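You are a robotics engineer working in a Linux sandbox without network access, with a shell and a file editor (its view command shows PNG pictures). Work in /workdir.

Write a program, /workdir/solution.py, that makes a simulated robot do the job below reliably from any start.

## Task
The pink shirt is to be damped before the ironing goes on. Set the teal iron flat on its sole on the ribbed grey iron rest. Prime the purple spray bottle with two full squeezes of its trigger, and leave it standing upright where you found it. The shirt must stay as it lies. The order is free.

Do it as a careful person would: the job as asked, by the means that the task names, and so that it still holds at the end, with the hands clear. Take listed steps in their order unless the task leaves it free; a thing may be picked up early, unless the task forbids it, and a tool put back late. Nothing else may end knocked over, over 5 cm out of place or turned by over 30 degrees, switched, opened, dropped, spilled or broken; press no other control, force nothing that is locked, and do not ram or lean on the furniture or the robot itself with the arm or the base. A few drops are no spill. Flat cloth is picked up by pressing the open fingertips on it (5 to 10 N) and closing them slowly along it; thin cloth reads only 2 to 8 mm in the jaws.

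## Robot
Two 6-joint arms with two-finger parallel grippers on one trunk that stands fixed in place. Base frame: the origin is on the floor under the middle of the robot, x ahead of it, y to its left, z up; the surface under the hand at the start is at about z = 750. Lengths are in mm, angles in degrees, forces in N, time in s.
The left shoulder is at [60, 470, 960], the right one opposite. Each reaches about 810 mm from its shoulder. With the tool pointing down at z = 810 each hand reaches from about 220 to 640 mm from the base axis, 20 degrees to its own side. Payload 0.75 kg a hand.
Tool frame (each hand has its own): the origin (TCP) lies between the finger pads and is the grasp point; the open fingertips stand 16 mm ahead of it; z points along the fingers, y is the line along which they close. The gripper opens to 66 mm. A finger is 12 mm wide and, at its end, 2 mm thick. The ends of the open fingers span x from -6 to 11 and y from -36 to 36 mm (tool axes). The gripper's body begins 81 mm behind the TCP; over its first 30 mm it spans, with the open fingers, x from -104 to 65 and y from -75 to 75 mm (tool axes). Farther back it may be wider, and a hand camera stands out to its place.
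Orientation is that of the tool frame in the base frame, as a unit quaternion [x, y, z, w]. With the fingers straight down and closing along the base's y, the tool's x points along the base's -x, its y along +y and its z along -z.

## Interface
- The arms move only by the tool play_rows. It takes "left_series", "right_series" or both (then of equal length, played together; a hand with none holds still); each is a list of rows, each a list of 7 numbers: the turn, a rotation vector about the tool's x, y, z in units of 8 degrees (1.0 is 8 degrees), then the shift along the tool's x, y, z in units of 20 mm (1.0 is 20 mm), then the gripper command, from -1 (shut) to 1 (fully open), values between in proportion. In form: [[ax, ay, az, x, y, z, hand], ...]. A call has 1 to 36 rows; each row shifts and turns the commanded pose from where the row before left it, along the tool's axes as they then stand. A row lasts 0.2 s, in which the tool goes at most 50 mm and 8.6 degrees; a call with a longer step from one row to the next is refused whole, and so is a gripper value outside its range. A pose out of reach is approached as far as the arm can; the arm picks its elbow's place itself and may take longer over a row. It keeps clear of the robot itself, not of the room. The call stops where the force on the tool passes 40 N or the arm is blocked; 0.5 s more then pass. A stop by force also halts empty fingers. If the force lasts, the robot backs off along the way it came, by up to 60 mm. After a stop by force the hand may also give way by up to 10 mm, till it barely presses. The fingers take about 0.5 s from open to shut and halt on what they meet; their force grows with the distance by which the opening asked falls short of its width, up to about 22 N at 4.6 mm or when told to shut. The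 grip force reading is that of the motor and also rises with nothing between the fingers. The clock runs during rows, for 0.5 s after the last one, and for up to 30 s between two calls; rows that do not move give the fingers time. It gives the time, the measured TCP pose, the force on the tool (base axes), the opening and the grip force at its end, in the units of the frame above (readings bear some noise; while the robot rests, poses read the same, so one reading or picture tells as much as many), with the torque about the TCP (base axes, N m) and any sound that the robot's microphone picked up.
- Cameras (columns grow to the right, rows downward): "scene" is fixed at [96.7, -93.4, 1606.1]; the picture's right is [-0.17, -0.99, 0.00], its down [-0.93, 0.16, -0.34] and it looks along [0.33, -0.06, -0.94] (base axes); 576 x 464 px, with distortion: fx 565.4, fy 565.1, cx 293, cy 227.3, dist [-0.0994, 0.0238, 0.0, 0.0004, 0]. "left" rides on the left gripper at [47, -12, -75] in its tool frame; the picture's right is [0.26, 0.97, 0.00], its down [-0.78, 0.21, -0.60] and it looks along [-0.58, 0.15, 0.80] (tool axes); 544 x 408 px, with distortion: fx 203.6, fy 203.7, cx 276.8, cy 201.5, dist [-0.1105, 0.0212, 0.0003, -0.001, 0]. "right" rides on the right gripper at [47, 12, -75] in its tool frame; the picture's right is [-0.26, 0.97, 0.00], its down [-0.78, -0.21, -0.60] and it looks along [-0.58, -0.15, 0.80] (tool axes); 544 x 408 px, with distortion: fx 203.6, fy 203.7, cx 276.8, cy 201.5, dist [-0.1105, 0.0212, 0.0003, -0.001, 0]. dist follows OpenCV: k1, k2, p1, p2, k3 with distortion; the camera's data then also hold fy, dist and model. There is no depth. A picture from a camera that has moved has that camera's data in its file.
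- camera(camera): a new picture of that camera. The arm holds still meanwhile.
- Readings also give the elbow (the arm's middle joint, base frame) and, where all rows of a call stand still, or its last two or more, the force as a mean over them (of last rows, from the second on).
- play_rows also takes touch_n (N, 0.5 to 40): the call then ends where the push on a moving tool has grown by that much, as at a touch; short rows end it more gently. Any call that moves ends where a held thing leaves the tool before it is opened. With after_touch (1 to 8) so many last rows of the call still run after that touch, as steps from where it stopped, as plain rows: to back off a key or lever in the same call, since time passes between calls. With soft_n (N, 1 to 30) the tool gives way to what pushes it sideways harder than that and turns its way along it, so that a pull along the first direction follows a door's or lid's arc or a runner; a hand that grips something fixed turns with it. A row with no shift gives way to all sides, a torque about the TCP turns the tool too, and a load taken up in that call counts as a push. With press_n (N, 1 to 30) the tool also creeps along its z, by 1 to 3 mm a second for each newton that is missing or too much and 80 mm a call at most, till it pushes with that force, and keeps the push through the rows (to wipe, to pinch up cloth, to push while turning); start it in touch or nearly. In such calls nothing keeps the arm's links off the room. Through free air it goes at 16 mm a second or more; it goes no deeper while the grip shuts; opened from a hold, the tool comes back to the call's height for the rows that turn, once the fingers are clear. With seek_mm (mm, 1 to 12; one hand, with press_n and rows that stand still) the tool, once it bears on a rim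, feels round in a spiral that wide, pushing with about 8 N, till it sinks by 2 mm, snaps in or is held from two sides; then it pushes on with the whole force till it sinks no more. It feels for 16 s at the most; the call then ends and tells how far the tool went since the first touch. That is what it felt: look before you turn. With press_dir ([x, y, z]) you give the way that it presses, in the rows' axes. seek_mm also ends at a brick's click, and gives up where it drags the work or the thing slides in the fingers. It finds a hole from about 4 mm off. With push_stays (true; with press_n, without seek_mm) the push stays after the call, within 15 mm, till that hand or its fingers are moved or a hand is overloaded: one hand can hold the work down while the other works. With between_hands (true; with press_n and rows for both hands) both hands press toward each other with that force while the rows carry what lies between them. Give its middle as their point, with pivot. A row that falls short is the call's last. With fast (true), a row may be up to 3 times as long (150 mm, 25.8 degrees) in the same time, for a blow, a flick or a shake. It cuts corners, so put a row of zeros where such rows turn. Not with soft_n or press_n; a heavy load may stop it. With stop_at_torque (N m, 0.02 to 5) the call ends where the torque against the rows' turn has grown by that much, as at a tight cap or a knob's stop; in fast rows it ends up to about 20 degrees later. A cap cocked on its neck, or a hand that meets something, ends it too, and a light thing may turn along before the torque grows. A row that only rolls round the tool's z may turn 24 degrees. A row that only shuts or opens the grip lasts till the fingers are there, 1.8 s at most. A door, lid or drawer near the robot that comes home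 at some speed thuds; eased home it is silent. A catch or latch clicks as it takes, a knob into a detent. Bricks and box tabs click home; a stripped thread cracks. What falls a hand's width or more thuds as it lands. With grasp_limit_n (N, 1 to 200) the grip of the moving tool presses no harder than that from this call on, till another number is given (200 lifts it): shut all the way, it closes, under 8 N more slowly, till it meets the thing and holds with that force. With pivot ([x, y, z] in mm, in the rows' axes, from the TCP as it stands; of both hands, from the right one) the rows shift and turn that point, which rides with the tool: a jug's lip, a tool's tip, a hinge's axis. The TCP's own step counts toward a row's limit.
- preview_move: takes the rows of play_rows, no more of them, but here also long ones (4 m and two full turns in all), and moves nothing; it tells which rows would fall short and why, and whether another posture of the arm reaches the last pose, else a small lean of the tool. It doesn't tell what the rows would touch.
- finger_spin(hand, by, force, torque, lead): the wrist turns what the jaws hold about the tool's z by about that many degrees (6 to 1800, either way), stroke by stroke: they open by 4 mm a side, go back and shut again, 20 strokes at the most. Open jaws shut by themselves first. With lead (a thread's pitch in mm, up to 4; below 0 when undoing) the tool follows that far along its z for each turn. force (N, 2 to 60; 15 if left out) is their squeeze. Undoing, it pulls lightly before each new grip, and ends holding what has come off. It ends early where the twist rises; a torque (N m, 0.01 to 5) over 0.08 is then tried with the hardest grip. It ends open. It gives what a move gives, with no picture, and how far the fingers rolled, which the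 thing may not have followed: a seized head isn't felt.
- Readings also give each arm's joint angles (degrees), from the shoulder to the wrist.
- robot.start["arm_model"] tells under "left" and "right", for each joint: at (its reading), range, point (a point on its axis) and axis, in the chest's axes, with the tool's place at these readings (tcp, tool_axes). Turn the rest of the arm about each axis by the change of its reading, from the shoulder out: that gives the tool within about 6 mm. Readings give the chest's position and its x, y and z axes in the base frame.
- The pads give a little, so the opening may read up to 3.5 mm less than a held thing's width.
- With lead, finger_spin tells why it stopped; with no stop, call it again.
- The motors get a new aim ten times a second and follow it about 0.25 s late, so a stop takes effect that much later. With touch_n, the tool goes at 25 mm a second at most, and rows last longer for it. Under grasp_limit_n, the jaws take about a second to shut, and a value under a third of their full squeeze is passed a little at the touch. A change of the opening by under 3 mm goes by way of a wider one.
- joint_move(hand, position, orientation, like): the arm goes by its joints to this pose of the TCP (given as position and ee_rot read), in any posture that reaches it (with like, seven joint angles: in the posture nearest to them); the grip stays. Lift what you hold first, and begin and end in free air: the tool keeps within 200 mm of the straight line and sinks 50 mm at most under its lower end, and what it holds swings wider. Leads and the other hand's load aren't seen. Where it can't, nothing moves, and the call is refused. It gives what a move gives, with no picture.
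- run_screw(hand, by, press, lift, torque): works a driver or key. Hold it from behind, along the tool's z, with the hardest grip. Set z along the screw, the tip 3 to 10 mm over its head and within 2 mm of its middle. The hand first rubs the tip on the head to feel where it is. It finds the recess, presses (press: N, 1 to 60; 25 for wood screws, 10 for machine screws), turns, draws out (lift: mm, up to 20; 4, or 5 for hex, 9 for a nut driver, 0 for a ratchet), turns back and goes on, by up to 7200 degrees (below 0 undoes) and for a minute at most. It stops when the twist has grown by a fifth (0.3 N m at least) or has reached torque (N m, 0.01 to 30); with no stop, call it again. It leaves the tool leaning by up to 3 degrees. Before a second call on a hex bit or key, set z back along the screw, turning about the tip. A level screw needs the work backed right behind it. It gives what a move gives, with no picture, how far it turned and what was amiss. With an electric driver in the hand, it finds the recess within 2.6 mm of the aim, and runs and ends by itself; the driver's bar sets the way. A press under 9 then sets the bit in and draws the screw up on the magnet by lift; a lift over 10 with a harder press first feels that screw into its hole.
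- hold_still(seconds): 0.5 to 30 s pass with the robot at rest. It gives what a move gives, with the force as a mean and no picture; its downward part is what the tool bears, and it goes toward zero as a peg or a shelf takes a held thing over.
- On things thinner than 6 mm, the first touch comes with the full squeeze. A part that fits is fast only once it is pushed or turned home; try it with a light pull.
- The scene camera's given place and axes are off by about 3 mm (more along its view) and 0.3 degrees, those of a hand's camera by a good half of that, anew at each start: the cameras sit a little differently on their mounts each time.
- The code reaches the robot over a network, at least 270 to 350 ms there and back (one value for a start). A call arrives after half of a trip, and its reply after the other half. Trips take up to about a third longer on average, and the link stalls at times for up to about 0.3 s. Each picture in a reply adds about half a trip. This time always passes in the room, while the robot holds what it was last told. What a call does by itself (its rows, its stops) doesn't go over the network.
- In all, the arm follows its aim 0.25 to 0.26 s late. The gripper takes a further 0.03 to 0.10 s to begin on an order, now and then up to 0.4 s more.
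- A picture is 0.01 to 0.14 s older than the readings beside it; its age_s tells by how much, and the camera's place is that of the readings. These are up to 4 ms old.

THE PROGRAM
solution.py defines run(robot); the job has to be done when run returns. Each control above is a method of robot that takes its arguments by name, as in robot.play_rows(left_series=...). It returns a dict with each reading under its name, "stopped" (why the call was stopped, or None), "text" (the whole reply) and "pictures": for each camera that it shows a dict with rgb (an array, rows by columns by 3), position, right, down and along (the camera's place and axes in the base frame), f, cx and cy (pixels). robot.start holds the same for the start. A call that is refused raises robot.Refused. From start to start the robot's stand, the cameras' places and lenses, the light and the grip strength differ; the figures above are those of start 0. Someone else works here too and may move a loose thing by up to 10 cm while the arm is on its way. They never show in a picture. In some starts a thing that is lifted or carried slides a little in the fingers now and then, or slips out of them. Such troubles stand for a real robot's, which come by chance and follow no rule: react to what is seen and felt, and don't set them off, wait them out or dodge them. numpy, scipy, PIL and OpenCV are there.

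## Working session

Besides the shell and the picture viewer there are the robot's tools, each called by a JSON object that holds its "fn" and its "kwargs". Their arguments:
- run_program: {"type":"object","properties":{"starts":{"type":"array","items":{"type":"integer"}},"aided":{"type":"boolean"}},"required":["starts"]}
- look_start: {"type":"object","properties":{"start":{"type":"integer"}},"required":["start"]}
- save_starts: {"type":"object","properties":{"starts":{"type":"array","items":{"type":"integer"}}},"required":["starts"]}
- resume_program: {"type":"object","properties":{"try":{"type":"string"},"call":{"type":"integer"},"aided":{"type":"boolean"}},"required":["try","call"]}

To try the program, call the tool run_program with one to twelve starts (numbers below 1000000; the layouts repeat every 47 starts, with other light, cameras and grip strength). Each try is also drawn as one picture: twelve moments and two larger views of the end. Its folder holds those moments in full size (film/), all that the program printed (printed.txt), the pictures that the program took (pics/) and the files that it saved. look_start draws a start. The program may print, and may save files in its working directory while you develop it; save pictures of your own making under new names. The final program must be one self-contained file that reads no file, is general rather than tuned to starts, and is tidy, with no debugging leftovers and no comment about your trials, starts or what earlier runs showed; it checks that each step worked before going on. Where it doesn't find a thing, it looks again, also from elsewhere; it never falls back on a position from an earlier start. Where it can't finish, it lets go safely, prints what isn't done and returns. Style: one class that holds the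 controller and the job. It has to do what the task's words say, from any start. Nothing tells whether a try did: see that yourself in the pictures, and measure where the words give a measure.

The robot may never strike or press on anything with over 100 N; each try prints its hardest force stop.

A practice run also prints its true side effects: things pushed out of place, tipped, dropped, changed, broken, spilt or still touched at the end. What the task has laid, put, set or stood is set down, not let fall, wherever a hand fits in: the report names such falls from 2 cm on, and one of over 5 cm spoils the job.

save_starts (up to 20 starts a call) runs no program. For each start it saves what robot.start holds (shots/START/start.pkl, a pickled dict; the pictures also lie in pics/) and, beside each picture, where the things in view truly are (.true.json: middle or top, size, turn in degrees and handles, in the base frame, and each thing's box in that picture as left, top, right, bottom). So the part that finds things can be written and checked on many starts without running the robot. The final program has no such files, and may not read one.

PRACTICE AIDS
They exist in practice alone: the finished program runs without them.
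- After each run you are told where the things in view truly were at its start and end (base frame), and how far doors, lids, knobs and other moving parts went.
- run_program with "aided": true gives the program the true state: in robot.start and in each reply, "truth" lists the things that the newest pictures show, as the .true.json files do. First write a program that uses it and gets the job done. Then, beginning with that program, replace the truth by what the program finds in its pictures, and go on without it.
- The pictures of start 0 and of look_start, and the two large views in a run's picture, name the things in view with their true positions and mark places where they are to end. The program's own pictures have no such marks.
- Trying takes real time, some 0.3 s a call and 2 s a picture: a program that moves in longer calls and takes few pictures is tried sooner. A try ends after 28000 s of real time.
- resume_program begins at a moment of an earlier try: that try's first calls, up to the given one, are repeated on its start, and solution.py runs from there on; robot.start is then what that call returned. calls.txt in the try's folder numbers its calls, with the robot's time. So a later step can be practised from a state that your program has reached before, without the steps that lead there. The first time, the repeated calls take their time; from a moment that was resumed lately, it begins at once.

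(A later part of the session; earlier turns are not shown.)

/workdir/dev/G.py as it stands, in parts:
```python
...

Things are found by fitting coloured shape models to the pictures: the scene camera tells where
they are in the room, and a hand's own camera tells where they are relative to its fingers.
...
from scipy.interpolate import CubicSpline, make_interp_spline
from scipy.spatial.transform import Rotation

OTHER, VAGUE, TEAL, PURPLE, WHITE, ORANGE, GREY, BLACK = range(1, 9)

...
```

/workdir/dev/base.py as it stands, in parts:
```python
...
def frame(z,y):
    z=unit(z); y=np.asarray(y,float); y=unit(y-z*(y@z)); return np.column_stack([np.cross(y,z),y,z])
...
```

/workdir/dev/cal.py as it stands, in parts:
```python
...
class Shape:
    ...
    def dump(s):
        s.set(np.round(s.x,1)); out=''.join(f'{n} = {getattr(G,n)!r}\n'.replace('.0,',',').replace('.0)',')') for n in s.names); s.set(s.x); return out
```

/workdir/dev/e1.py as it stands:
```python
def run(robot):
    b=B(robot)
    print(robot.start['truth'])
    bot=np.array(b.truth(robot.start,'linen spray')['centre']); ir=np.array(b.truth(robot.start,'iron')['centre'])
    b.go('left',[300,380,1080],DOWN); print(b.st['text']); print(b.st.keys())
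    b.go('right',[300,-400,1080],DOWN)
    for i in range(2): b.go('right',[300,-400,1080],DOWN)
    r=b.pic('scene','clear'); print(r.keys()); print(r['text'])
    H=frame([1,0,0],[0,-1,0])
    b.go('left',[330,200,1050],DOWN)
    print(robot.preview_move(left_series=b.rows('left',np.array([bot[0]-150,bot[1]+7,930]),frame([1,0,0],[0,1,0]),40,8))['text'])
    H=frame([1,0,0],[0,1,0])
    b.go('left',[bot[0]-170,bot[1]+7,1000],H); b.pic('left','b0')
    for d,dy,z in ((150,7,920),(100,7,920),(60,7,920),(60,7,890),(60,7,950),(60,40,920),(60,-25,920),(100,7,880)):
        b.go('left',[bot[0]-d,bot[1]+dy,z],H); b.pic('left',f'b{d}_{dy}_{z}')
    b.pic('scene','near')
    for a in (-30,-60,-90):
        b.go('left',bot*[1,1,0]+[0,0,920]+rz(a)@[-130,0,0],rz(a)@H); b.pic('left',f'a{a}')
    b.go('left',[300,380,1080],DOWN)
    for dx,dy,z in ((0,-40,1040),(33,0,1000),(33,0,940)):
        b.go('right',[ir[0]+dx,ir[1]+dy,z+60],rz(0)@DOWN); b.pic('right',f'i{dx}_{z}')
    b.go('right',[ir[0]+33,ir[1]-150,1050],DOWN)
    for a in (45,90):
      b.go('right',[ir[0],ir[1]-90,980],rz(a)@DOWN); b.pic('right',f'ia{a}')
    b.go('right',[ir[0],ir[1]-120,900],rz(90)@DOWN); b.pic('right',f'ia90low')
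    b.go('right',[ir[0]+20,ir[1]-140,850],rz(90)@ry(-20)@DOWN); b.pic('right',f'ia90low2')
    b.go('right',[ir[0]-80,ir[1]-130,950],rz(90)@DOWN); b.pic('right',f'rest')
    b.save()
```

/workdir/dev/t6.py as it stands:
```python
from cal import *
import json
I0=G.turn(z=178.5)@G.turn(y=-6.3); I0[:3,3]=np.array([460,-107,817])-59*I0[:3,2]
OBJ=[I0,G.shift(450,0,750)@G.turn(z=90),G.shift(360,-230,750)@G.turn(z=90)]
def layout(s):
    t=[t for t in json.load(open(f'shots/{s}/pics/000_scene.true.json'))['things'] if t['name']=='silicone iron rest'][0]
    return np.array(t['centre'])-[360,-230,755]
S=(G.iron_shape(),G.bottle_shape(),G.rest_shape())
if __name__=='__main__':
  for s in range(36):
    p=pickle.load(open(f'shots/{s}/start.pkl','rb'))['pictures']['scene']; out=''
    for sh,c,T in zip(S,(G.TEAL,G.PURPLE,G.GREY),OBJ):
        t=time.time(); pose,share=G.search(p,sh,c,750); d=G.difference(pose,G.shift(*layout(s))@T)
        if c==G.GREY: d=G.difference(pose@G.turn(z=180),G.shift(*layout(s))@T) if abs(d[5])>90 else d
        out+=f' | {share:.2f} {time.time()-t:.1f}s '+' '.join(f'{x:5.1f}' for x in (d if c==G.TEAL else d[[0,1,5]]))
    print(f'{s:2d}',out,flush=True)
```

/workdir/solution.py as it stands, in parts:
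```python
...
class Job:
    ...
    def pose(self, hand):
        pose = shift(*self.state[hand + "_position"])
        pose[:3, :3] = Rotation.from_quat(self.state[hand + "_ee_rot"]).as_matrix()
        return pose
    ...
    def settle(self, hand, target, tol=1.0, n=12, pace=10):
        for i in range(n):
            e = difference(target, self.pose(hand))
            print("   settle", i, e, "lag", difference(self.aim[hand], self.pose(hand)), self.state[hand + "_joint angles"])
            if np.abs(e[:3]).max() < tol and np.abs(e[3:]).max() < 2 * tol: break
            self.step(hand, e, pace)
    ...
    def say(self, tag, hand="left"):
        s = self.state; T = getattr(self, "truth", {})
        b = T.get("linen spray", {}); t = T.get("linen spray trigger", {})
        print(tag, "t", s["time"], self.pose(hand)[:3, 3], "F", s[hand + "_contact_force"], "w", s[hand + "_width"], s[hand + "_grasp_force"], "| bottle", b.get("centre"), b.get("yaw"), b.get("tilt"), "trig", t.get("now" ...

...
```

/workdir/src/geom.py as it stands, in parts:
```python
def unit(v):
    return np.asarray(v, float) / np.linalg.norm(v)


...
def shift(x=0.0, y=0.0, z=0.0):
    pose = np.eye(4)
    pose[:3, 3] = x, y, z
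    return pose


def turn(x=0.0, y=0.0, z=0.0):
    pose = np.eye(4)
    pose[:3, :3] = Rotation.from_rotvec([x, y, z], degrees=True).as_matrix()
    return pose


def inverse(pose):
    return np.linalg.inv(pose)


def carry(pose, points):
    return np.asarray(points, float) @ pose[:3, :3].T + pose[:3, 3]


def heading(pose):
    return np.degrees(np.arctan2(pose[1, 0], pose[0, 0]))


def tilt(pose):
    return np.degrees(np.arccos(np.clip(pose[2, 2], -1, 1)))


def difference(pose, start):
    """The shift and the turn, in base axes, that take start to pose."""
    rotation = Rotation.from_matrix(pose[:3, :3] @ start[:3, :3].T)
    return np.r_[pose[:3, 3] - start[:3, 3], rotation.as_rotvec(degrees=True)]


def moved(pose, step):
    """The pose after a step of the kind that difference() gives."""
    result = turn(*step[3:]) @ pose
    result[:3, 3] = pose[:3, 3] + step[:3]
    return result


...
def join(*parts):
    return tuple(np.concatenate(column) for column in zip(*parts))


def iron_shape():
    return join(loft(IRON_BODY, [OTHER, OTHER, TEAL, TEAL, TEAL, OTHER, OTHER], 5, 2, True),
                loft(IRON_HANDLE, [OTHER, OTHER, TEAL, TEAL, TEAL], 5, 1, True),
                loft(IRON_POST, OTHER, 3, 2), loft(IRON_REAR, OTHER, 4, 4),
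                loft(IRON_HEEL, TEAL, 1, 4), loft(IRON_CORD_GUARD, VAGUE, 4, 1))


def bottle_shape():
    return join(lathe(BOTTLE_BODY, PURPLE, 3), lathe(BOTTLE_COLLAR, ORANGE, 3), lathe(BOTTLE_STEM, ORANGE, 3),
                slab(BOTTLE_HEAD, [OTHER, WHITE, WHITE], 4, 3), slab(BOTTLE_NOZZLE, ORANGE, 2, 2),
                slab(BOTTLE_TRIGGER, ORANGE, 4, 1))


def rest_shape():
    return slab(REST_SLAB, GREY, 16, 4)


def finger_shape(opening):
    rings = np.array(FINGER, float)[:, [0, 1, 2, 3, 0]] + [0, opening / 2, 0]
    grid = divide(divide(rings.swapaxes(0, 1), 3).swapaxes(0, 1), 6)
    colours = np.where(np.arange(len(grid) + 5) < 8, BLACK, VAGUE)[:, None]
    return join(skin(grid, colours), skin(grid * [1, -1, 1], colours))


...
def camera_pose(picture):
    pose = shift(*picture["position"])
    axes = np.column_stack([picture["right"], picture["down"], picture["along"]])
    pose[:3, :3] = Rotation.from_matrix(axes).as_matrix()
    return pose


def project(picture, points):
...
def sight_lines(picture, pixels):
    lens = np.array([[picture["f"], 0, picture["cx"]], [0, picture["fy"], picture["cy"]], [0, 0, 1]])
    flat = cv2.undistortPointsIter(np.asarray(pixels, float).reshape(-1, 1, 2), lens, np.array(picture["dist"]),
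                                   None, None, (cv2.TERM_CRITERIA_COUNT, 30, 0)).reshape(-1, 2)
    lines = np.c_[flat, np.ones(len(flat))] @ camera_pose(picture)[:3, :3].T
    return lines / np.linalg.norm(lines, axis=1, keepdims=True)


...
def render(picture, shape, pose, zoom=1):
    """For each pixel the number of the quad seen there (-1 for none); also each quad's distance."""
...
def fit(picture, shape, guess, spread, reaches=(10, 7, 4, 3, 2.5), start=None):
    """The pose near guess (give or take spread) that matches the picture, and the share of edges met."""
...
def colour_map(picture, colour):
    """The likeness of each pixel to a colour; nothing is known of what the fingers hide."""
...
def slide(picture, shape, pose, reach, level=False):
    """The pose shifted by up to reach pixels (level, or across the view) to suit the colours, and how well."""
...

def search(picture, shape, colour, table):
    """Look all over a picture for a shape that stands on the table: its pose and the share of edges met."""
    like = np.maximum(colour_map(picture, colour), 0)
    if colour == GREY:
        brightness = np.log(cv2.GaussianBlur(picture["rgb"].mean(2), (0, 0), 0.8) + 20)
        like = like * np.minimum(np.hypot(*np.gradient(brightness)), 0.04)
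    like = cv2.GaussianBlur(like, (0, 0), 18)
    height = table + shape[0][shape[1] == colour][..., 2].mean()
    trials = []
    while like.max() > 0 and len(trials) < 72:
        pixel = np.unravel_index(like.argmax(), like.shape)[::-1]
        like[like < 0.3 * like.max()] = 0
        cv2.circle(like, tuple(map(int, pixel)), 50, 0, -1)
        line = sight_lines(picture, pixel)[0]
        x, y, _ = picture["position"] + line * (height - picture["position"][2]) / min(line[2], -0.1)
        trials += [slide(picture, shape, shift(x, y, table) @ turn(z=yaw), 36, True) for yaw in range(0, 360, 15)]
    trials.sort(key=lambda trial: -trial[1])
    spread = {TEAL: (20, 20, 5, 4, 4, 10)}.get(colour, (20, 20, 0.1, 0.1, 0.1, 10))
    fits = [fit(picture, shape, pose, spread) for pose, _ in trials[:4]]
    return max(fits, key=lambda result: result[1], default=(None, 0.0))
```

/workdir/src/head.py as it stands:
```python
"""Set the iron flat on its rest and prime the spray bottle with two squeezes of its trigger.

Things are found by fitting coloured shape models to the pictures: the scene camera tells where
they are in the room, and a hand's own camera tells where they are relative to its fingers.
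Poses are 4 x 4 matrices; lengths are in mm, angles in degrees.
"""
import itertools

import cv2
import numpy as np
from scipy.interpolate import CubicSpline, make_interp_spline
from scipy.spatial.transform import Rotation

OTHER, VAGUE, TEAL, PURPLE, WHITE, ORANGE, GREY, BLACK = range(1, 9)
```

```bash
cd /workdir; cat > src/arm.py <<'E'


def between(start, end, millimetres, degrees):
    """Poses along the straight way from start to end, no farther apart than this."""
    step = difference(end, start)
    count = int(max(np.linalg.norm(step[:3]) / millimetres, np.linalg.norm(step[3:]) / degrees)) + 1
    return [moved(start, step * (i + 1) / count) for i in range(count)]


def arm_pose(model, joints):
    """The tool's pose at these joint angles, with a point on each joint's axis and that axis."""
    pose, points, axes = np.eye(4), [], []
    for point, axis, angle in zip(np.array(model["point"]), np.array(model["axis"]), joints - model["at"]):
        points.append(carry(pose, point))
        axes.append(pose[:3, :3] @ axis)
        pose = pose @ shift(*point) @ turn(*axis * angle) @ shift(*-point)
    return pose @ frame(model["tcp"], np.transpose(model["tool_axes"])), np.array(points), np.array(axes)


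def solve_joints(model, target, joints):
    """Joint angles near these that reach the target with room to spare, or None."""
    low, high = np.transpose(model["range"])
    for _ in range(20):
        pose, points, axes = arm_pose(model, joints)
        error = difference(target, pose) * [1, 1, 1, 3, 3, 3]
        if np.linalg.norm(error) < 1:
            bent = joints[ELBOW] > 32 and abs(joints[WRIST]) > 12
            return joints if bent and np.all((low == high) | (joints > low + 8) & (joints < high - 8)) else None
        slopes = np.c_[np.radians(np.cross(axes, pose[:3, 3] - points)), 3 * axes]
        step = slopes @ np.linalg.solve(slopes.T @ slopes + 0.05 * np.eye(6), error)
        joints = joints + step * min(1, 20 / np.abs(step).max())
    return None


def hand_clearance(tool, points):
    """The least distance from these points to the gripper and to the way by which it comes in."""
    points = carry(inverse(tool), points)
    return min(np.linalg.norm(points - np.clip(points, low, high), axis=1).min() for low, high in HAND_BOXES)


def surface(shape, pose):
    return carry(pose, shape[0][::5].mean(1))
E
python - <<'E'
s=open('/workdir/src/geom.py').read()
s=s.replace('''def inverse(pose):''','''def frame(place, axes):
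    pose = shift(*place)
    pose[:3, :3] = Rotation.from_matrix(axes).as_matrix()
    return pose


def inverse(pose):''')
s=s.replace('''    pose = shift(*picture["position"])
    axes = np.column_stack([picture["right"], picture["down"], picture["along"]])
    pose[:3, :3] = Rotation.from_matrix(axes).as_matrix()
    return pose
''','''    return frame(picture["position"], np.column_stack([picture["right"], picture["down"], picture["along"]]))
''')
a=s.index('def search(')
s=s[:a]+'''def track(picture, shape, guess, spread, reach):
    """Like fit, for a guess that may be reach pixels off; the spread counts from the shape's middle."""
    middle = shape[0].mean((0, 1))
    shape, guess = (shape[0] - middle, shape[1]), guess @ shift(*middle)
    pose, share = fit(picture, shape, guess, spread, start=slide(picture, shape, guess, reach)[0])
    pose, share = fit(picture, shape, pose, spread, reaches=(6, 4, 3, 2.5))
    return pose @ shift(*-middle), share


def search(picture, shape, colour, spread):
    """Look all over a picture for a shape that stands on the table: its pose and the share of edges met."""
    like = np.maximum(colour_map(picture, colour), 0)
    if colour == GREY:
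        brightness = np.log(cv2.GaussianBlur(picture["rgb"].mean(2), (0, 0), 0.8) + 20)
        like = like * np.minimum(np.hypot(*np.gradient(brightness)), 0.04)
    like = cv2.GaussianBlur(like, (0, 0), 18)
    height = TABLE + shape[0][shape[1] == colour][..., 2].mean()
    trials = []
    while like.max() > 0 and len(trials) < 72:
        pixel = np.unravel_index(like.argmax(), like.shape)[::-1]
        like[like < 0.2 * like.max()] = 0
        cv2.circle(like, tuple(map(int, pixel)), 50, 0, -1)
        line = sight_lines(picture, pixel)[0]
        x, y, _ = picture["position"] + line * (height - picture["position"][2]) / min(line[2], -0.1)
        if 150 < x < 850 and abs(y) < 600:
            trials += [slide(picture, shape, shift(x, y, TABLE) @ turn(z=yaw), 36, True) for yaw in range(0, 360, 15)]
    trials.sort(key=lambda trial: -trial[1] * in_view(picture, shape, trial[0]))
    fits = [fit(picture, shape, fit(picture, shape, pose, spread)[0], spread) for pose, _ in trials[:4]]
    return max([(pose, share * in_view(picture, shape, pose)) for pose, share in fits],
               key=lambda result: result[1], default=(None, 0.0))


def in_view(picture, shape, pose):
    pixels = project(picture, surface(shape, pose))
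    return np.mean(np.all((pixels > 0) & (pixels < picture["rgb"].shape[1::-1]), 1))
'''
open('/workdir/src/geom.py','w').write(s)
s=open('/workdir/src/head.py').read()
s=s.replace('import Rotation\n','import Rotation\n').replace('from scipy.spatial.transform','from scipy.spatial.distance import cdist\nfrom scipy.spatial.transform')
s=s.replace('OTHER, VAGUE,','''TABLE = 750
REST_HEIGHT = 11
FULL_OPENING = 66
ELBOW, WRIST = 3, 5
HAND_BOXES = [((-10, -40, -10), (15, 40, 16)), ((-28, -66, -81), (30, 66, -10)), ((-104, -75, -300), (65, 75, -81))]
OTHER, VAGUE,''')
open('/workdir/src/head.py','w').write(s)
E
cat > src/job.py <<'E'


class Setback(Exception):
    """A step did not go as it should."""


class Job:
    DOWN = turn(y=180)
    SIDE = {"left": 1, "right": -1}
    TRIES = 4

    def __init__(self, robot):
        self.robot = robot
        self.state = robot.start
        self.chest = frame(self.state["chest position"], np.transpose(self.state["chest axes"]))
        self.aim = {hand: self.pose(hand) for hand in self.SIDE}
        self.opening = dict.fromkeys(self.SIDE, FULL_OPENING)
        self.shapes = {"iron": iron_shape(), "bottle": bottle_shape(), "rest": rest_shape()}
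        self.places = {}
        self.squeezes = 0

    # Moving

    def pose(self, hand):
        return frame(self.state[hand + "_position"], Rotation.from_quat(self.state[hand + "_ee_rot"]).as_matrix())

    def width(self, hand):
        return self.state[hand + "_width"]

    def rows(self, hand, poses, openings=None):
        rows = []
        for start, end, opening in zip([self.aim[hand]] + poses, poses, openings or [self.opening[hand]] * len(poses)):
            step = difference(inverse(start) @ end, np.eye(4))
            rows.append([*(step[3:] / 8).tolist(), *(step[:3] / 20).tolist(), 2 * opening / FULL_OPENING - 1])
        return rows

    def play(self, hand, poses, openings=None):
        for first in range(0, len(poses), 36):
            part = slice(first, first + 36)
            rows = self.rows(hand, poses[part], openings and openings[part])
            self.state = self.robot.play_rows(**{hand + "_series": rows})
            self.aim[hand], self.opening[hand] = poses[part][-1], (rows[-1][-1] + 1) * FULL_OPENING / 2
            if self.state["stopped"] or "out of reach" in self.state["text"]:
                self.aim[hand] = self.pose(hand)
                raise Setback(self.state["stopped"] or "a pose was out of reach")

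    def go(self, hand, *targets, pace=35):
        poses = [self.aim[hand]]
        for target in targets:
            poses += between(poses[-1], target, pace, min(8, pace / 2))
        self.play(hand, poses[1:])

    def nudge(self, hand, step, pace=8):
        self.go(hand, moved(self.aim[hand], step), pace=pace)

    def settle(self, hand, target, tolerance, pace=8, tries=8):
        """Bring the measured pose to the target, making up for the joints' sag and friction."""
        for attempt in range(tries):
            error = difference(target, self.pose(hand))
            if np.linalg.norm(error[3:]) < 2 and attempt:
                error[3:] = 0
            if np.abs(error[:3]).max() < tolerance and np.linalg.norm(error[3:]) < 2:
                return
            self.nudge(hand, error * (0.8 if attempt else 1), pace)

    def grip(self, hand, *openings):
        self.play(hand, [self.aim[hand]] * len(openings), list(openings))

    def park(self, hand, x=300, y=490):
        target = shift(x, y * self.SIDE[hand], TABLE + 340) @ self.DOWN
        if np.abs(difference(target, self.aim[hand])).max() > 1:
            self.go(hand, target)

    def can_follow(self, hand, targets):
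        """Whether the arm can pass through these poses, well clear of its limits and of the robot itself."""
        model = self.robot.start["arm_model"][hand]
        joints = np.array(self.state[hand + "_joint angles"], float)
        for start, end in zip([self.aim[hand]] + targets, targets):
            for pose in between(start, end, 120, 25):
                joints = solve_joints(model, inverse(self.chest) @ pose, joints)
                if joints is None:
                    return False
        return "short" not in self.robot.preview_move(**{hand + "_series": self.rows(hand, targets)})["text"]

    # Seeing

    def look(self, camera):
        picture = dict(self.robot.camera(camera=camera)["pictures"][camera])
        if camera in self.SIDE:
            fingers = render(picture, finger_shape(self.width(camera)), self.pose(camera))[0] >= 0
            picture["fingers"] = cv2.dilate(fingers.astype(np.uint8), np.ones((13, 13)))
        return picture

    def overviews(self):
        for x, y in ((300, 490), (230, 600)):
            for hand in self.SIDE:
                self.park(hand, x, y)
            yield self.look("scene")
        for hand, y in itertools.product(self.SIDE, (200, 0)):
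            self.go(hand, shift(340, y * self.SIDE[hand], TABLE + 340) @ turn(y=-10) @ self.DOWN)
            picture = self.look(hand)
            self.park(hand)
            yield picture

    def survey(self):
        """Find the iron, the bottle and the rest, looking from one place after another."""
        wanted = {"iron": (TEAL, (20, 20, 6, 5, 5, 10)), "bottle": (PURPLE, (20, 20, 0.1, 0.1, 0.1, 10)),
                  "rest": (GREY, (20, 20, 0.1, 0.1, 0.1, 10))}
        self.places = {}
        for picture in self.overviews():
            for name in wanted.keys() - self.places.keys():
                pose, share = search(picture, self.shapes[name], *wanted[name])
                if share > (0.25 if name == "rest" else 0.45):
                    self.places[name] = pose
            if len(self.places) == len(wanted):
                return
        raise Setback("could not find the " + " and the ".join(wanted.keys() - self.places.keys()))

    def spot(self, picture, name, guess, reach=40, spread=(15, 15, 15, 3, 3, 4)):
        """Where a thing is according to a hand's picture, in the terms of that hand's readings."""
        pose, share = track(picture, self.shapes[name], guess, spread, reach)
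        if share < 0.5:
            raise Setback(f"the {name} is not where it was expected")
        return pose

    # The iron

    def iron_is_set(self):
        iron = inverse(self.places["rest"]) @ self.places["iron"]
        x, y, _ = carry(iron, (5, 0, 0))
        return abs(x) < 20 and abs(y) < 14 and abs(iron[1, 0]) < 0.14 and tilt(iron) < 3.5

    def plan_iron(self):
        """A hand, its grasp on the handle and the iron's way to the rest, all clear of the bottle."""
        iron, rest = self.places["iron"], self.places["rest"]
        bottle = surface(self.shapes["bottle"], self.places["bottle"])
        goals = [rest @ turn(z=yaw) @ shift(-5, 0, REST_HEIGHT) for yaw in (0, 180)]
        goals.sort(key=lambda goal: abs(difference(goal, iron)[5]) - 40 * unit(bottle.mean(0) - goal[:3, 3]) @ goal[:3, 0])
        leans = sorted(itertools.product(range(-28, 29, 7), range(-48, 49, 8), (0, 180)),
                       key=lambda lean: np.hypot(1.2 * lean[0], lean[1]) + lean[2] / 10)
        hands = sorted(self.SIDE, key=lambda hand: -self.SIDE[hand] * rest[1, 3])
        for goal, hand in itertools.product(goals, hands):
            lifted = shift(z=max(goal[2, 3] + 20 - iron[2, 3], 15)) @ iron
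            way = [lifted] + between(lifted, shift(z=20) @ goal, 22, 11)
            gaps = [cdist(surface(self.shapes["iron"], pose), bottle).min() for pose in way]
            if min(gaps) < min(gaps[0] - 2, 20):
                continue
            for roll, pitch, flip in leans:
                grasp = shift(-18, 0, 102) @ turn(x=roll) @ turn(y=pitch) @ turn(z=flip + 180) @ self.DOWN
                tools = [iron @ grasp, shift(z=45) @ lifted @ grasp] + [pose @ grasp for pose in way[::3] + [goal]]
                route = [iron @ grasp @ shift(z=-120)] + tools + [goal @ grasp @ shift(z=-100)]
                if min(hand_clearance(tool, bottle) for tool in tools) > 22 and self.can_follow(hand, route):
                    return hand, grasp, way, goal
        raise Setback("found no way to carry the iron to its rest")

    def take_iron(self, hand, grasp):
        iron = self.places["iron"]
        self.go(hand, shift(z=60) @ iron @ grasp @ shift(z=-120), iron @ grasp @ shift(z=-100))
        for gap in (45, 0):
            iron = self.spot(self.look(hand), "iron", iron)
            self.settle(hand, iron @ grasp @ shift(z=-gap), 2.5, pace=12)
        self.settle(hand, self.spot(self.look(hand), "iron", iron, 20) @ grasp, 2.5)
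        self.grip(hand, 44, 36, 0, 0)
        if not self.holds_iron(hand):
            raise Setback("the fingers missed the iron's handle")

    def holds_iron(self, hand):
        return self.opening[hand] == 0 and 20 < self.width(hand) < 42

    def carry_iron(self, hand, grasp, way, goal):
        """Take the iron along its way, low over the table, and line it up with the rest."""
        iron, tool = self.places["iron"], self.pose(hand)
        held = inverse(moved(iron, difference(tool, iron @ grasp) * [1, 1, 1, 0, 0, 0])) @ tool
        offset = difference(tool, iron @ grasp) * [1, 1, 1, 0, 0, 0]
        self.settle(hand, moved(way[0] @ held, offset), 6, tries=6)
        for pose in way[1:]:
            self.settle(hand, moved(pose @ held, offset), 7, tries=3)
            if not self.holds_iron(hand):
                raise Setback("the iron slipped out of the fingers")
        for _ in range(3):
            guess = moved(self.pose(hand), -offset) @ inverse(held)
            seen, share = track(self.look("scene"), self.shapes["iron"], guess, (12, 12, 3, 4, 4, 4), 14)
            error = difference(way[-1], seen) * [1, 1, 0, 1, 1, 1]
            if share < 0.25 or np.abs(error[:2]).max() > 35 or np.abs(error * [1, 1, 0, 2, 2, 2]).max() < 4:
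                break
            target = moved(seen, error) @ inverse(seen) @ self.pose(hand)
            self.settle(hand, target, 2, tries=4)

    def set_down(self, hand):
        """Lower what the hand holds until it is borne from below."""
        for _ in range(20):
            before = self.pose(hand)[2, 3]
            self.nudge(hand, [0, 0, -7, 0, 0, 0], pace=3)
            height = self.pose(hand)[2, 3]
            if before - height < 2.5 and height - self.aim[hand][2, 3] > 10:
                return

    def move_iron(self):
        hand, grasp, way, goal = self.plan_iron()
        try:
            self.take_iron(hand, grasp)
            self.carry_iron(hand, grasp, way, goal)
        finally:
            if self.holds_iron(hand):
                self.set_down(hand)
                self.go(hand, moved(self.aim[hand], 0.7 * difference(self.pose(hand), self.aim[hand])), pace=5)
                self.grip(hand, 27, 32, 40, 54)
            self.withdraw(hand)

    def withdraw(self, hand):
        if self.opening[hand] < 50:
            self.grip(hand, 54)
        back = self.aim[hand] @ shift(z=-100)
        self.go(hand, back, pace=12)
        self.opening[hand] = FULL_OPENING
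        self.go(hand, shift(z=max(TABLE + 270 - back[2, 3], 0)) @ back)
        self.park(hand)

    # The bottle

    @staticmethod
    def straddle(side, pitch, gap, height, lead=15):
        """The tool in the bottle's axes: one finger behind the neck, the other before the trigger."""
        return (shift(lead, 0, height) @ turn(z=side * (5 - 90)) @ turn(y=90 + pitch)) @ shift(z=-gap)

    def plan_bottle(self):
        bottle = self.places["bottle"]
        iron = surface(self.shapes["iron"], self.places["iron"])
        hands = sorted(self.SIDE, key=lambda hand: -self.SIDE[hand] * (bottle[1, 3] - self.places["iron"][1, 3]))
        for pitch, hand, side in itertools.product((0, 12, 24), hands, (1, -1)):
            route = [bottle @ self.straddle(side, pitch, gap, height) for gap, height in ((130, 250), (110, 150), (-15, 150))]
            if self.can_follow(hand, route):
                return hand, side, pitch
        raise Setback("found no way to reach the trigger")

    def prime_bottle(self):
        hand, side, pitch = self.plan_bottle()
        bottle = self.places["bottle"]
        offsets = []

        def target(gap, height, lead=15):
            jaws = np.median(offsets, 0) if offsets else np.zeros(3)
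            return bottle @ self.straddle(side, pitch, gap, height, lead) @ shift(*-jaws)

        self.go(hand, target(130, 250), target(110, 150))
        try:
            for gap, tolerance in ((65, 3), (35, 1.5), (35, 1.2), (-1, 1.5), (-1, 1.2)):
                picture = self.look(hand)
                if gap > 0:
                    fingers, share = fit(dict(picture, fingers=0 * picture["fingers"]), finger_shape(self.width(hand)),
                                         self.pose(hand), (1.5, 1.5, 2, 0.1, 0.1, 0.1))
                    if share > 0.4:
                        offsets.append(carry(inverse(self.pose(hand)), fingers[:3, 3]))
                bottle = self.spot(picture, "bottle", bottle)
                self.settle(hand, target(gap, 149, 14.5), tolerance, pace=6)
            self.settle(hand, target(-1, 160, 14.5), 1.2, pace=3)
            while self.squeezes < 2:
                self.spot(self.look(hand), "bottle", bottle)
                back = moved(self.aim[hand], np.r_[-7 * bottle[:3, 0], 0, 0, 0])
                here = self.aim[hand]
                self.play(hand, between(here, back, 1.2, 8) + [back] * 2, [62, 58.5, 55, 51.5, 48, 44, 36, 0])
                shut = self.width(hand)
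                self.look(hand)
                self.play(hand, between(back, here, 1.2, 8) + [here] * 2, [46, 49.5, 53, 56.5, 60, 63, 66, 66])
                if not 40 < shut < 53:
                    raise Setback("the trigger did not go home")
                self.squeezes += 1
            self.look(hand)
            self.settle(hand, target(-1, 148, 15.5), 2, pace=3)
        finally:
            self.withdraw(hand)

    def work(self):
        for attempt in range(2 * self.TRIES):
            try:
                self.survey()
                if not self.iron_is_set() and attempt < self.TRIES:
                    self.move_iron()
                elif self.squeezes < 2:
                    self.prime_bottle()
                else:
                    break
            except (Setback, self.robot.Refused) as trouble:
                print("Setback:", trouble)
        print("done", self.iron_is_set(), self.squeezes)


def run(robot):
    Job(robot).work()
E
cat > dev/wrap.py <<'E'


# ---- development wrapper ----
import pickle, time, sys
np.set_printoptions(precision=1, suppress=True, linewidth=200)
LOG = []; EV = []
def _where():
    f = sys._getframe(2); names = []
    while f and len(names) < 4:
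        if f.f_code.co_name not in ("play", "go", "nudge", "look", "wrapped", "work", "run", "_run", "grip"): names.append(f.f_code.co_name)
        if f.f_code.co_name == "work": break
        f = f.f_back
    return "<".join(names)
def _truth(r):
    T = {t["name"]: t for t in r.get("truth", [])}; out = ""
    for n, k in (("iron", "I"), ("linen spray", "B"), ("silicone iron rest", "R")):
        if n in T: t = T[n]; out += f" {k}{[int(x) for x in t['centre']]} y{t['yaw']:.0f} t{t['tilt']}" + (f" z{t['foot_top_z'][0]:.0f}" if k == "I" else "")
    if "linen spray trigger" in T: out += f" trig {T['linen spray trigger']['now']}"
    return out
class Proxy:
    def __init__(s, r): s.r = r; s.start = r.start; s.Refused = r.Refused; s.state = r.start
    def play_rows(s, **k):
        r = s.state = s.r.play_rows(**k); h = "left" if "left_series" in k else "right"
        extra = [l for l in r["text"].split("\n") if not l.startswith(("left_", "right_", "chest", "time", "left joints", "right joints", "stops so far"))]
        print(f"  . {r['time']:.1f} {_where()} {h[0]} n{len(k[h + '_series'])}", np.array(r[h + "_position"]), "F", np.array(r[h + "_contact_force"]).round().astype(int), "w", r[h + "_width"], r[h + "_grasp_force"], np.delete(r[h + "_joint angles"], 2), _truth(r), extra or "")
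        return r
    def camera(s, camera):
        r = s.r.camera(camera=camera); LOG.append((_where(), camera, r, {k: v for k, v in s.state.items() if k != "pictures"}))
        print("PIC", len(LOG) - 1, camera, _where(), _truth(r)); return r
    def preview_move(s, **k):
        r = s.r.preview_move(**k); print("PREVIEW", r["text"][:300].replace("\n", " | ")); return r
    def __getattr__(s, n): return getattr(s.r, n)
def _p(T): return f"{T[:3, 3]} yaw {heading(T):.1f} tilt {tilt(T):.1f}"
def _hook(name, show, owner=None):
    f = getattr(owner, name) if owner else globals()[name]
    def wrapped(*a, **k):
        out = f(*a, **k); show(out, *a, **k); return out
    setattr(owner, name, wrapped) if owner else globals().__setitem__(name, wrapped)
def _tr(out, p, shape, guess, *a, **k):
    EV.append((len(LOG) - 1, len(shape[0]), guess, out)); print("   track", _p(out[0]), f"share {out[1]:.2f} change", difference(out[0], guess))
    if "fingers" in p and len(shape[0]) == len(J.shapes["bottle"][0]):
        off = getattr(J, "jaws", {}).get(LOG[-1][1], np.zeros(3)); rel = inverse(out[0]) @ J.pose(LOG[-1][1]) @ shift(*off)
        print("      jaws in bottle", difference(rel, turn(z=-90) @ turn(y=90)), "off", off)
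def _se(out, p, shape, colour, *a, **k):
    EV.append((len(LOG) - 1, len(shape[0]), None, out)); print("   search", colour, _p(out[0]) if out[0] is not None else None, f"share {out[1]:.2f}")
_hook("track", _tr); _hook("search", _se)
_hook("settle", lambda out, s, hand, target, *a, **k: print("   settled", difference(target, s.pose(hand)), "lag", difference(s.aim[hand], s.pose(hand))), Job)
_hook("plan_iron", lambda out, s: print("PLAN", out[0], Rotation.from_matrix((out[1] @ inverse(s.DOWN))[:3, :3]).as_euler("XYZ", degrees=True), len(out[2]), _p(out[3])), Job)
_hook("plan_bottle", lambda out, s: print("PLAN", out), Job)
def run(robot):
    global J
    try:
        J = Job(Proxy(robot)); J.work()
    finally:
        pickle.dump(LOG, open("log.pkl", "wb")); pickle.dump(EV, open("ev.pkl", "wb"))
E
cat > build.sh <<'E'
#!/bin/bash
cd /workdir; cat src/head.py src/shapes.py src/geom.py src/arm.py src/job.py > dev/G.py
if [ "$1" = final ]; then cp dev/G.py solution.py; else cat dev/G.py dev/wrap.py > solution.py; fi
python -c "import ast;ast.parse(open('solution.py').read())"
E
chmod +x build.sh; ./build.sh
cat > dev/t9.py <<'E'
from t6 import *
class R:
    Refused=RuntimeError
    def preview_move(s,**k): return {'text':''}
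d=pickle.load(open('shots/6/start.pkl','rb')); r=R(); r.start=d
print(G.Job.straddle(1,0,0,150).round(2)); print(G.Job.straddle(-1,0,0,150).round(2))
for s in range(6):
    j=G.Job(r); L=G.shift(*layout(s)); j.places=dict(zip(('iron','bottle','rest'),[L@T for T in OBJ]))
    st=dict(d)
    for h in j.SIDE:
        T=G.shift(300,490*j.SIDE[h],1090)@j.DOWN; q=np.array(d[h+'_joint angles'])
        for P in G.between(j.aim[h],T,60,20): q=G.solve_joints(d['arm_model'][h],G.inverse(j.chest)@P,q)
        j.aim[h]=T; st[h+'_joint angles']=q
    j.state=st; t=time.time(); out=j.plan_iron(); print(layout(s),out[0],Rot.from_matrix((out[1]@G.inverse(j.DOWN))[:3,:3]).as_euler('XYZ',degrees=True),len(out[2]),G.heading(out[3]),round(time.time()-t,1),j.plan_bottle())
E
python dev/t9.py
```

```text
[[  0.    1.    0.1  15. ]
 [ -0.    0.1  -1.    0. ]
 [ -1.    0.    0.  150. ]
 [  0.    0.    0.    1. ]]
[[  0.   -1.    0.1  15. ]
 [  0.    0.1   1.    0. ]
 [ -1.    0.    0.  150. ]
 [  0.    0.    0.    1. ]]Traceback (most recent call last):
  File "/workdir/dev/t9.py", line 14, in <module>
    j.state=st; t=time.time(); out=j.plan_iron(); print(layout(s),out[0],Rot.from_matrix((out[1]@G.inverse(j.DOWN))[:3,:3]).as_euler('XYZ',degrees=True),len(out[2]),G.heading(out[3]),round(time.time()-t,1),j.plan_bottle())
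                                   ~~~~~~~~~~~^^
  File "/workdir/dev/G.py", line 599, in plan_iron
    raise Setback("found no way to carry the iron to its rest")
G.Setback: found no way to carry the iron to its rest
```

```bash
cd /workdir; cat > dev/t10.py <<'E'
from t6 import *
iron,b,rest=OBJ; bottle=G.surface(S[1],b); goal=rest@G.shift(-5,0,11)
lifted=G.shift(z=23)@iron; way=[lifted]+G.between(lifted,G.shift(z=20)@goal,22,11)
print([round(G.cdist(G.surface(S[0],p),bottle).min()) for p in way])
d=pickle.load(open('shots/6/start.pkl','rb')); m=d['arm_model']['right']; chest=G.shift(z=960)
for roll in (-28,-21,-14,0,21):
    grasp=G.shift(-18,0,102)@G.turn(x=roll)@G.turn(y=8)@G.turn(z=180)@G.turn(y=180)
    tools=[iron@grasp,G.shift(z=45)@lifted@grasp]+[p@grasp for p in way[::3]+[goal]]
    print(roll,[round(G.hand_clearance(t,bottle)) for t in tools])
    q=np.array(d['right_joint angles'])
    for t in tools:
        q=G.solve_joints(m,G.inverse(chest)@t,q); print('   ',q)
        if q is None: break
E
python dev/t10.py
```

```text
[17, 32, 47, 60, 72, 83, 92, 100, 104, 108]
-28 [28, 21, 18, 61, 110, 153, 149]
    [33.2 35.8  0.  80.7 28.6 48.5 21.9]
    [33.2 30.7  0.  75.8 25.2 57.5 27.6]
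    [33.2 33.9  0.  79.4 27.3 51.4 23.9]
    [ 36.2  19.1   0.  104.2  12.   30.9  61.3]
    [ 42.6  10.    0.  118.2 -24.9  29.3 124.9]
    None
-21 [24, 15, 15, 59, 99, 148, 145]
    [35.2 37.5  0.  75.5 19.  54.  29.8]
    [35.2 33.   0.  69.9 17.1 63.7 33.5]
    [35.2 35.8  0.  74.  18.2 57.2 31.1]
    [37.3 21.5  0.  98.1  5.3 40.7 67.1]
    [ 41.7  12.2   0.  112.6 -16.6  38.1 115.5]
    [ 46.9   7.3   0.  120.2 -28.6  47.6 156.9]
    [ 46.9   9.7   0.  121.6 -30.2  44.3 159.3]
-14 [17, 9, 12, 53, 90, 145, 141]
    [37.2 39.9  0.  69.7 11.  60.7 35.8]
    [37.2 36.   0.  63.3 10.2 70.8 37.9]
    [37.2 38.3  0.  67.9 10.7 63.9 36.5]
    [38.4 24.5  0.  91.6  1.2 50.6 70.1]
    [ 41.   15.1   0.  106.6 -11.5  47.4 109.6]
    [ 44.1   9.    0.  116.  -19.7  52.2 146.8]
    [ 44.1  11.2   0.  117.5 -20.6  48.7 148.4]
0 [0, 2, 1, 30, 72, 140, 137]
    [41.  46.8  0.  55.7 -1.1 76.3 42.7]
    [41.  44.3  0.  47.2 -1.1 87.2 42.5]
    [41.  45.6  0.  53.4 -1.1 79.8 42.7]
    [40.3 32.3  0.  77.4 -4.1 70.2 72.5]
    [ 39.8  22.4   0.   94.1  -6.2  65.8 102.8]
    [ 39.2  14.1   0.  107.2  -6.9  64.  132.4]
    [ 39.2  16.    0.  108.7  -7.1  60.5 132.9]
21 [0, 0, 0, 0, 52, 135, 133]
    None
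```

```bash
cd /workdir; python - <<'E'
s=open('src/head.py').read()
s=s.replace("HAND_BOXES = [((-10, -40, -10), (15, 40, 16)), ((-28, -66, -81), (30, 66, -10)), ((-104, -75, -300), (65, 75, -81))]",
"""HAND_BOXES = [((-12, -46, -15), (15, 46, 16)), ((-22, -57, -40), (21, 57, -15)),
              ((-28, -69, -81), (30, 69, -40)), ((-104, -75, -300), (65, 75, -81))]""")
open('src/head.py','w').write(s)
s=open('src/job.py').read()
s=s.replace('''                tools = [iron @ grasp, shift(z=45) @ lifted @ grasp] + [pose @ grasp for pose in way[::3] + [goal]]
                route = [iron @ grasp @ shift(z=-120)] + tools + [goal @ grasp @ shift(z=-100)]
                if min(hand_clearance(tool, bottle) for tool in tools) > 22 and''','''                tools = [pose @ grasp for pose in [iron] + way[::3] + [goal]]
                route = [tools[0] @ shift(z=-120), tools[0], shift(z=45) @ tools[1], *tools[2:], tools[-1] @ shift(z=-100)]
                if min(hand_clearance(tool, bottle) for tool in tools) > 17 and''')
open('src/job.py','w').write(s)
E
./build.sh; python dev/t9.py
```

```text
[[  0.    1.    0.1  15. ]
 [ -0.    0.1  -1.    0. ]
 [ -1.    0.    0.  150. ]
 [  0.    0.    0.    1. ]]
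[[  0.   -1.    0.1  15. ]
 [  0.    0.1   1.    0. ]
 [ -1.    0.    0.  150. ]
 [  0.    0.    0.    1. ]]
[0. 0. 0.] right [-21.   0. 180.] 10 89.99999999999999 0.0 ('left', 1, 0)Traceback (most recent call last):
  File "/workdir/dev/t9.py", line 14, in <module>
    j.state=st; t=time.time(); out=j.plan_iron(); print(layout(s),out[0],Rot.from_matrix((out[1]@G.inverse(j.DOWN))[:3,:3]).as_euler('XYZ',degrees=True),len(out[2]),G.heading(out[3]),round(time.time()-t,1),j.plan_bottle())
                                   ~~~~~~~~~~~^^
  File "/workdir/dev/G.py", line 600, in plan_iron
    raise Setback("found no way to carry the iron to its rest")
G.Setback: found no way to carry the iron to its rest
```

```bash
cd /workdir; cat > dev/t10.py <<'E'
from t6 import *
d=pickle.load(open('shots/6/start.pkl','rb')); m=d['arm_model']['right']; chest=G.shift(z=960)
def ik(target,joints):
    for _ in range(40):
        pose, points, axes = G.arm_pose(m, joints)
        error = G.difference(target, pose) * [1, 1, 1, 3, 3, 3]
        if np.linalg.norm(error) < 1: return joints
        slopes = np.c_[np.radians(np.cross(axes, pose[:3, 3] - points)), 3 * axes]
        step = slopes @ np.linalg.solve(slopes.T @ slopes + 0.05 * np.eye(6), error)
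        joints = joints + step * min(1, 20 / np.abs(step).max())
L=G.shift(100,100); iron,b,rest=[L@T for T in OBJ]; bottle=G.surface(S[1],b); goal=rest@G.shift(-5,0,11)
lifted=G.shift(z=23)@iron; way=[lifted]+G.between(lifted,G.shift(z=20)@goal,22,11)
for roll,pitch in ((-28,24),(-28,32),(-28,40),(-21,40),(-28,48),(-35,32)):
    grasp=G.shift(-18,0,102)@G.turn(x=roll)@G.turn(y=pitch)@G.turn(z=180)@G.turn(y=180)
    tools=[p@grasp for p in [iron]+way[::3]+[goal]]
    print(roll,pitch,[round(G.hand_clearance(t,bottle)) for t in tools])
    q=np.array(d['right_joint angles'])
    for t in [tools[0] @ G.shift(z=-120), tools[0], G.shift(z=45) @ tools[1], *tools[2:], tools[-1] @ G.shift(z=-100)]:
        q2=ik(G.inverse(chest)@t,q); print('   ',q2)
        if q2 is not None: q=q2
E
python dev/t10.py
```

```text
-28 24 [24, 18, 58, 86, 128, 123]
    [38.1 38.1  0.  57.9  9.3 52.9 43.6]
    [39.6 62.5  0.  31.1  8.1 55.  45.8]
    None
    [ 44.2  43.2   0.   63.8 -18.9  44.6  92.2]
    [ 49.   38.    0.   73.9 -36.3  56.4 133.2]
    [ 51.7  37.8   0.   75.1 -37.6  74.7 160.5]
    [ 51.7  39.4   0.   76.2 -38.   72.5 162.2]
    [ 58.3  35.5   0.   67.1 -35.4  86.6 159.3]
-28 32 [24, 15, 54, 75, 112, 106]
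    [41.9 33.2  0.  69.2 -1.4 41.  53.7]
    [41.7 56.9  0.  43.9 -1.2 42.6 53.4]
    [41.7 54.2  0.  36.1 -1.  53.  53.1]
    [ 47.   43.9   0.   64.5 -32.3  45.6 104.4]
    [ 51.4  41.7   0.   69.2 -42.6  64.3 137.7]
    [ 52.8  43.4   0.   67.  -39.8  84.8 160.2]
    [ 52.8  45.    0.   68.1 -39.9  82.7 161.9]
    [ 59.5  45.    0.   53.1 -38.2  98.3 157.6]
-28 40 [24, 13, 51, 66, 91, 85]
    [ 46.1  30.5   0.   77.5 -18.9  32.4  71.6]
    [ 44.   54.1   0.   51.6 -15.5  34.   66.8]
    [ 44.   50.1   0.   46.2 -12.6  43.1  63.1]
    [ 49.6  45.5   0.   64.  -44.1  49.  115. ]
    [ 53.3  46.2   0.   63.5 -47.7  72.5 140.2]
    [ 53.7  49.7   0.   57.9 -42.3  94.9 158.9]
    [ 53.6  51.2   0.   58.9 -42.2  93.  160.6]
    [ 60.2  58.5   0.   31.5 -43.  112.1 151.7]
-21 40 [19, 11, 46, 60, 82, 74]
    [ 48.   34.1   0.   68.8 -21.4  42.8  69.5]
    [ 45.1  57.5   0.   43.5 -18.4  43.7  64.5]
    [ 45.1  54.6   0.   36.  -15.7  53.5  60.5]
    [ 49.9  49.1   0.   55.7 -39.5  57.7 105.4]
    [ 52.6  49.4   0.   55.9 -43.   78.9 131. ]
    [ 52.3  51.8   0.   52.3 -38.2  99.  151.7]
    [ 52.2  53.2   0.   53.5 -37.9  96.9 153.3]
    None
-28 48 [24, 13, 48, 59, 69, 63]
    [ 50.3  30.    0.   83.2 -43.4  29.1  97.1]
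    [ 46.2  53.2   0.   56.4 -35.6  29.5  86.4]
    [ 46.2  48.3   0.   52.5 -28.4  37.   77.8]
    [ 52.   48.1   0.   62.3 -53.9  54.1 123.2]
    [ 54.9  51.5   0.   56.7 -52.3  80.9 141.2]
    [ 54.1  56.9   0.   47.2 -45.6 105.1 156.2]
    [ 54.1  58.4   0.   48.  -45.2 103.4 158. ]
    None
-35 32 [27, 22, 60, 83, 119, 114]
    [39.7 29.9  0.  78.2  7.9 30.8 48. ]
    [40.5 53.8  0.  52.1  6.4 32.9 50. ]
    [40.5 49.7  0.  46.6  5.1 42.3 51.6]
    [ 46.7  41.    0.   72.  -38.3  36.1 114.1]
    [ 52.2  39.4   0.   75.8 -49.6  58.2 148.1]
    [ 54.4  42.1   0.   71.6 -45.3  81.6 167.9]
    [ 54.4  43.9   0.   72.5 -45.6  79.8 169.8]
    [ 61.9  42.6   0.   60.8 -42.9  94.  165.9]
```

```bash
cd /workdir; python - <<'E'
s=open('src/job.py').read()
s=s.replace('''            lifted = shift(z=max(goal[2, 3] + 20 - iron[2, 3], 15)) @ iron
''','''            away = 8 * unit((iron[:3, 3] - bottle.mean(0))[:2])
            lifted = shift(*away, max(goal[2, 3] + 20 - iron[2, 3], 15)) @ iron
''').replace("range(-28, 29, 7), range(-48, 49, 8)","range(-32, 33, 4), range(-44, 45, 4)")
open('src/job.py','w').write(s)
E
./build.sh; python dev/t9.py | tail -6
```

```text
[0. 0. 0.] right [-16.  -4. 180.] 10 89.99999999999999 0.1 ('left', 1, 0)
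[100. 100.   0.] right [-24.  32. 180.] 10 89.99999999999999 1.1 ('left', 1, 0)
[100.  50.   0.] right [-20.  24. 180.] 10 89.99999999999999 0.5 ('left', 1, 0)
[ 0. 50.  0.] right [-20.   0. 180.] 10 89.99999999999999 0.1 ('left', 1, 0)
[50. 50.  0.] right [-20.   8. 180.] 10 89.99999999999999 0.2 ('left', 1, 0)
[ 50. 100.   0.] right [-20.  20. 180.] 10 89.99999999999999 0.4 ('left', 1, 0)
```

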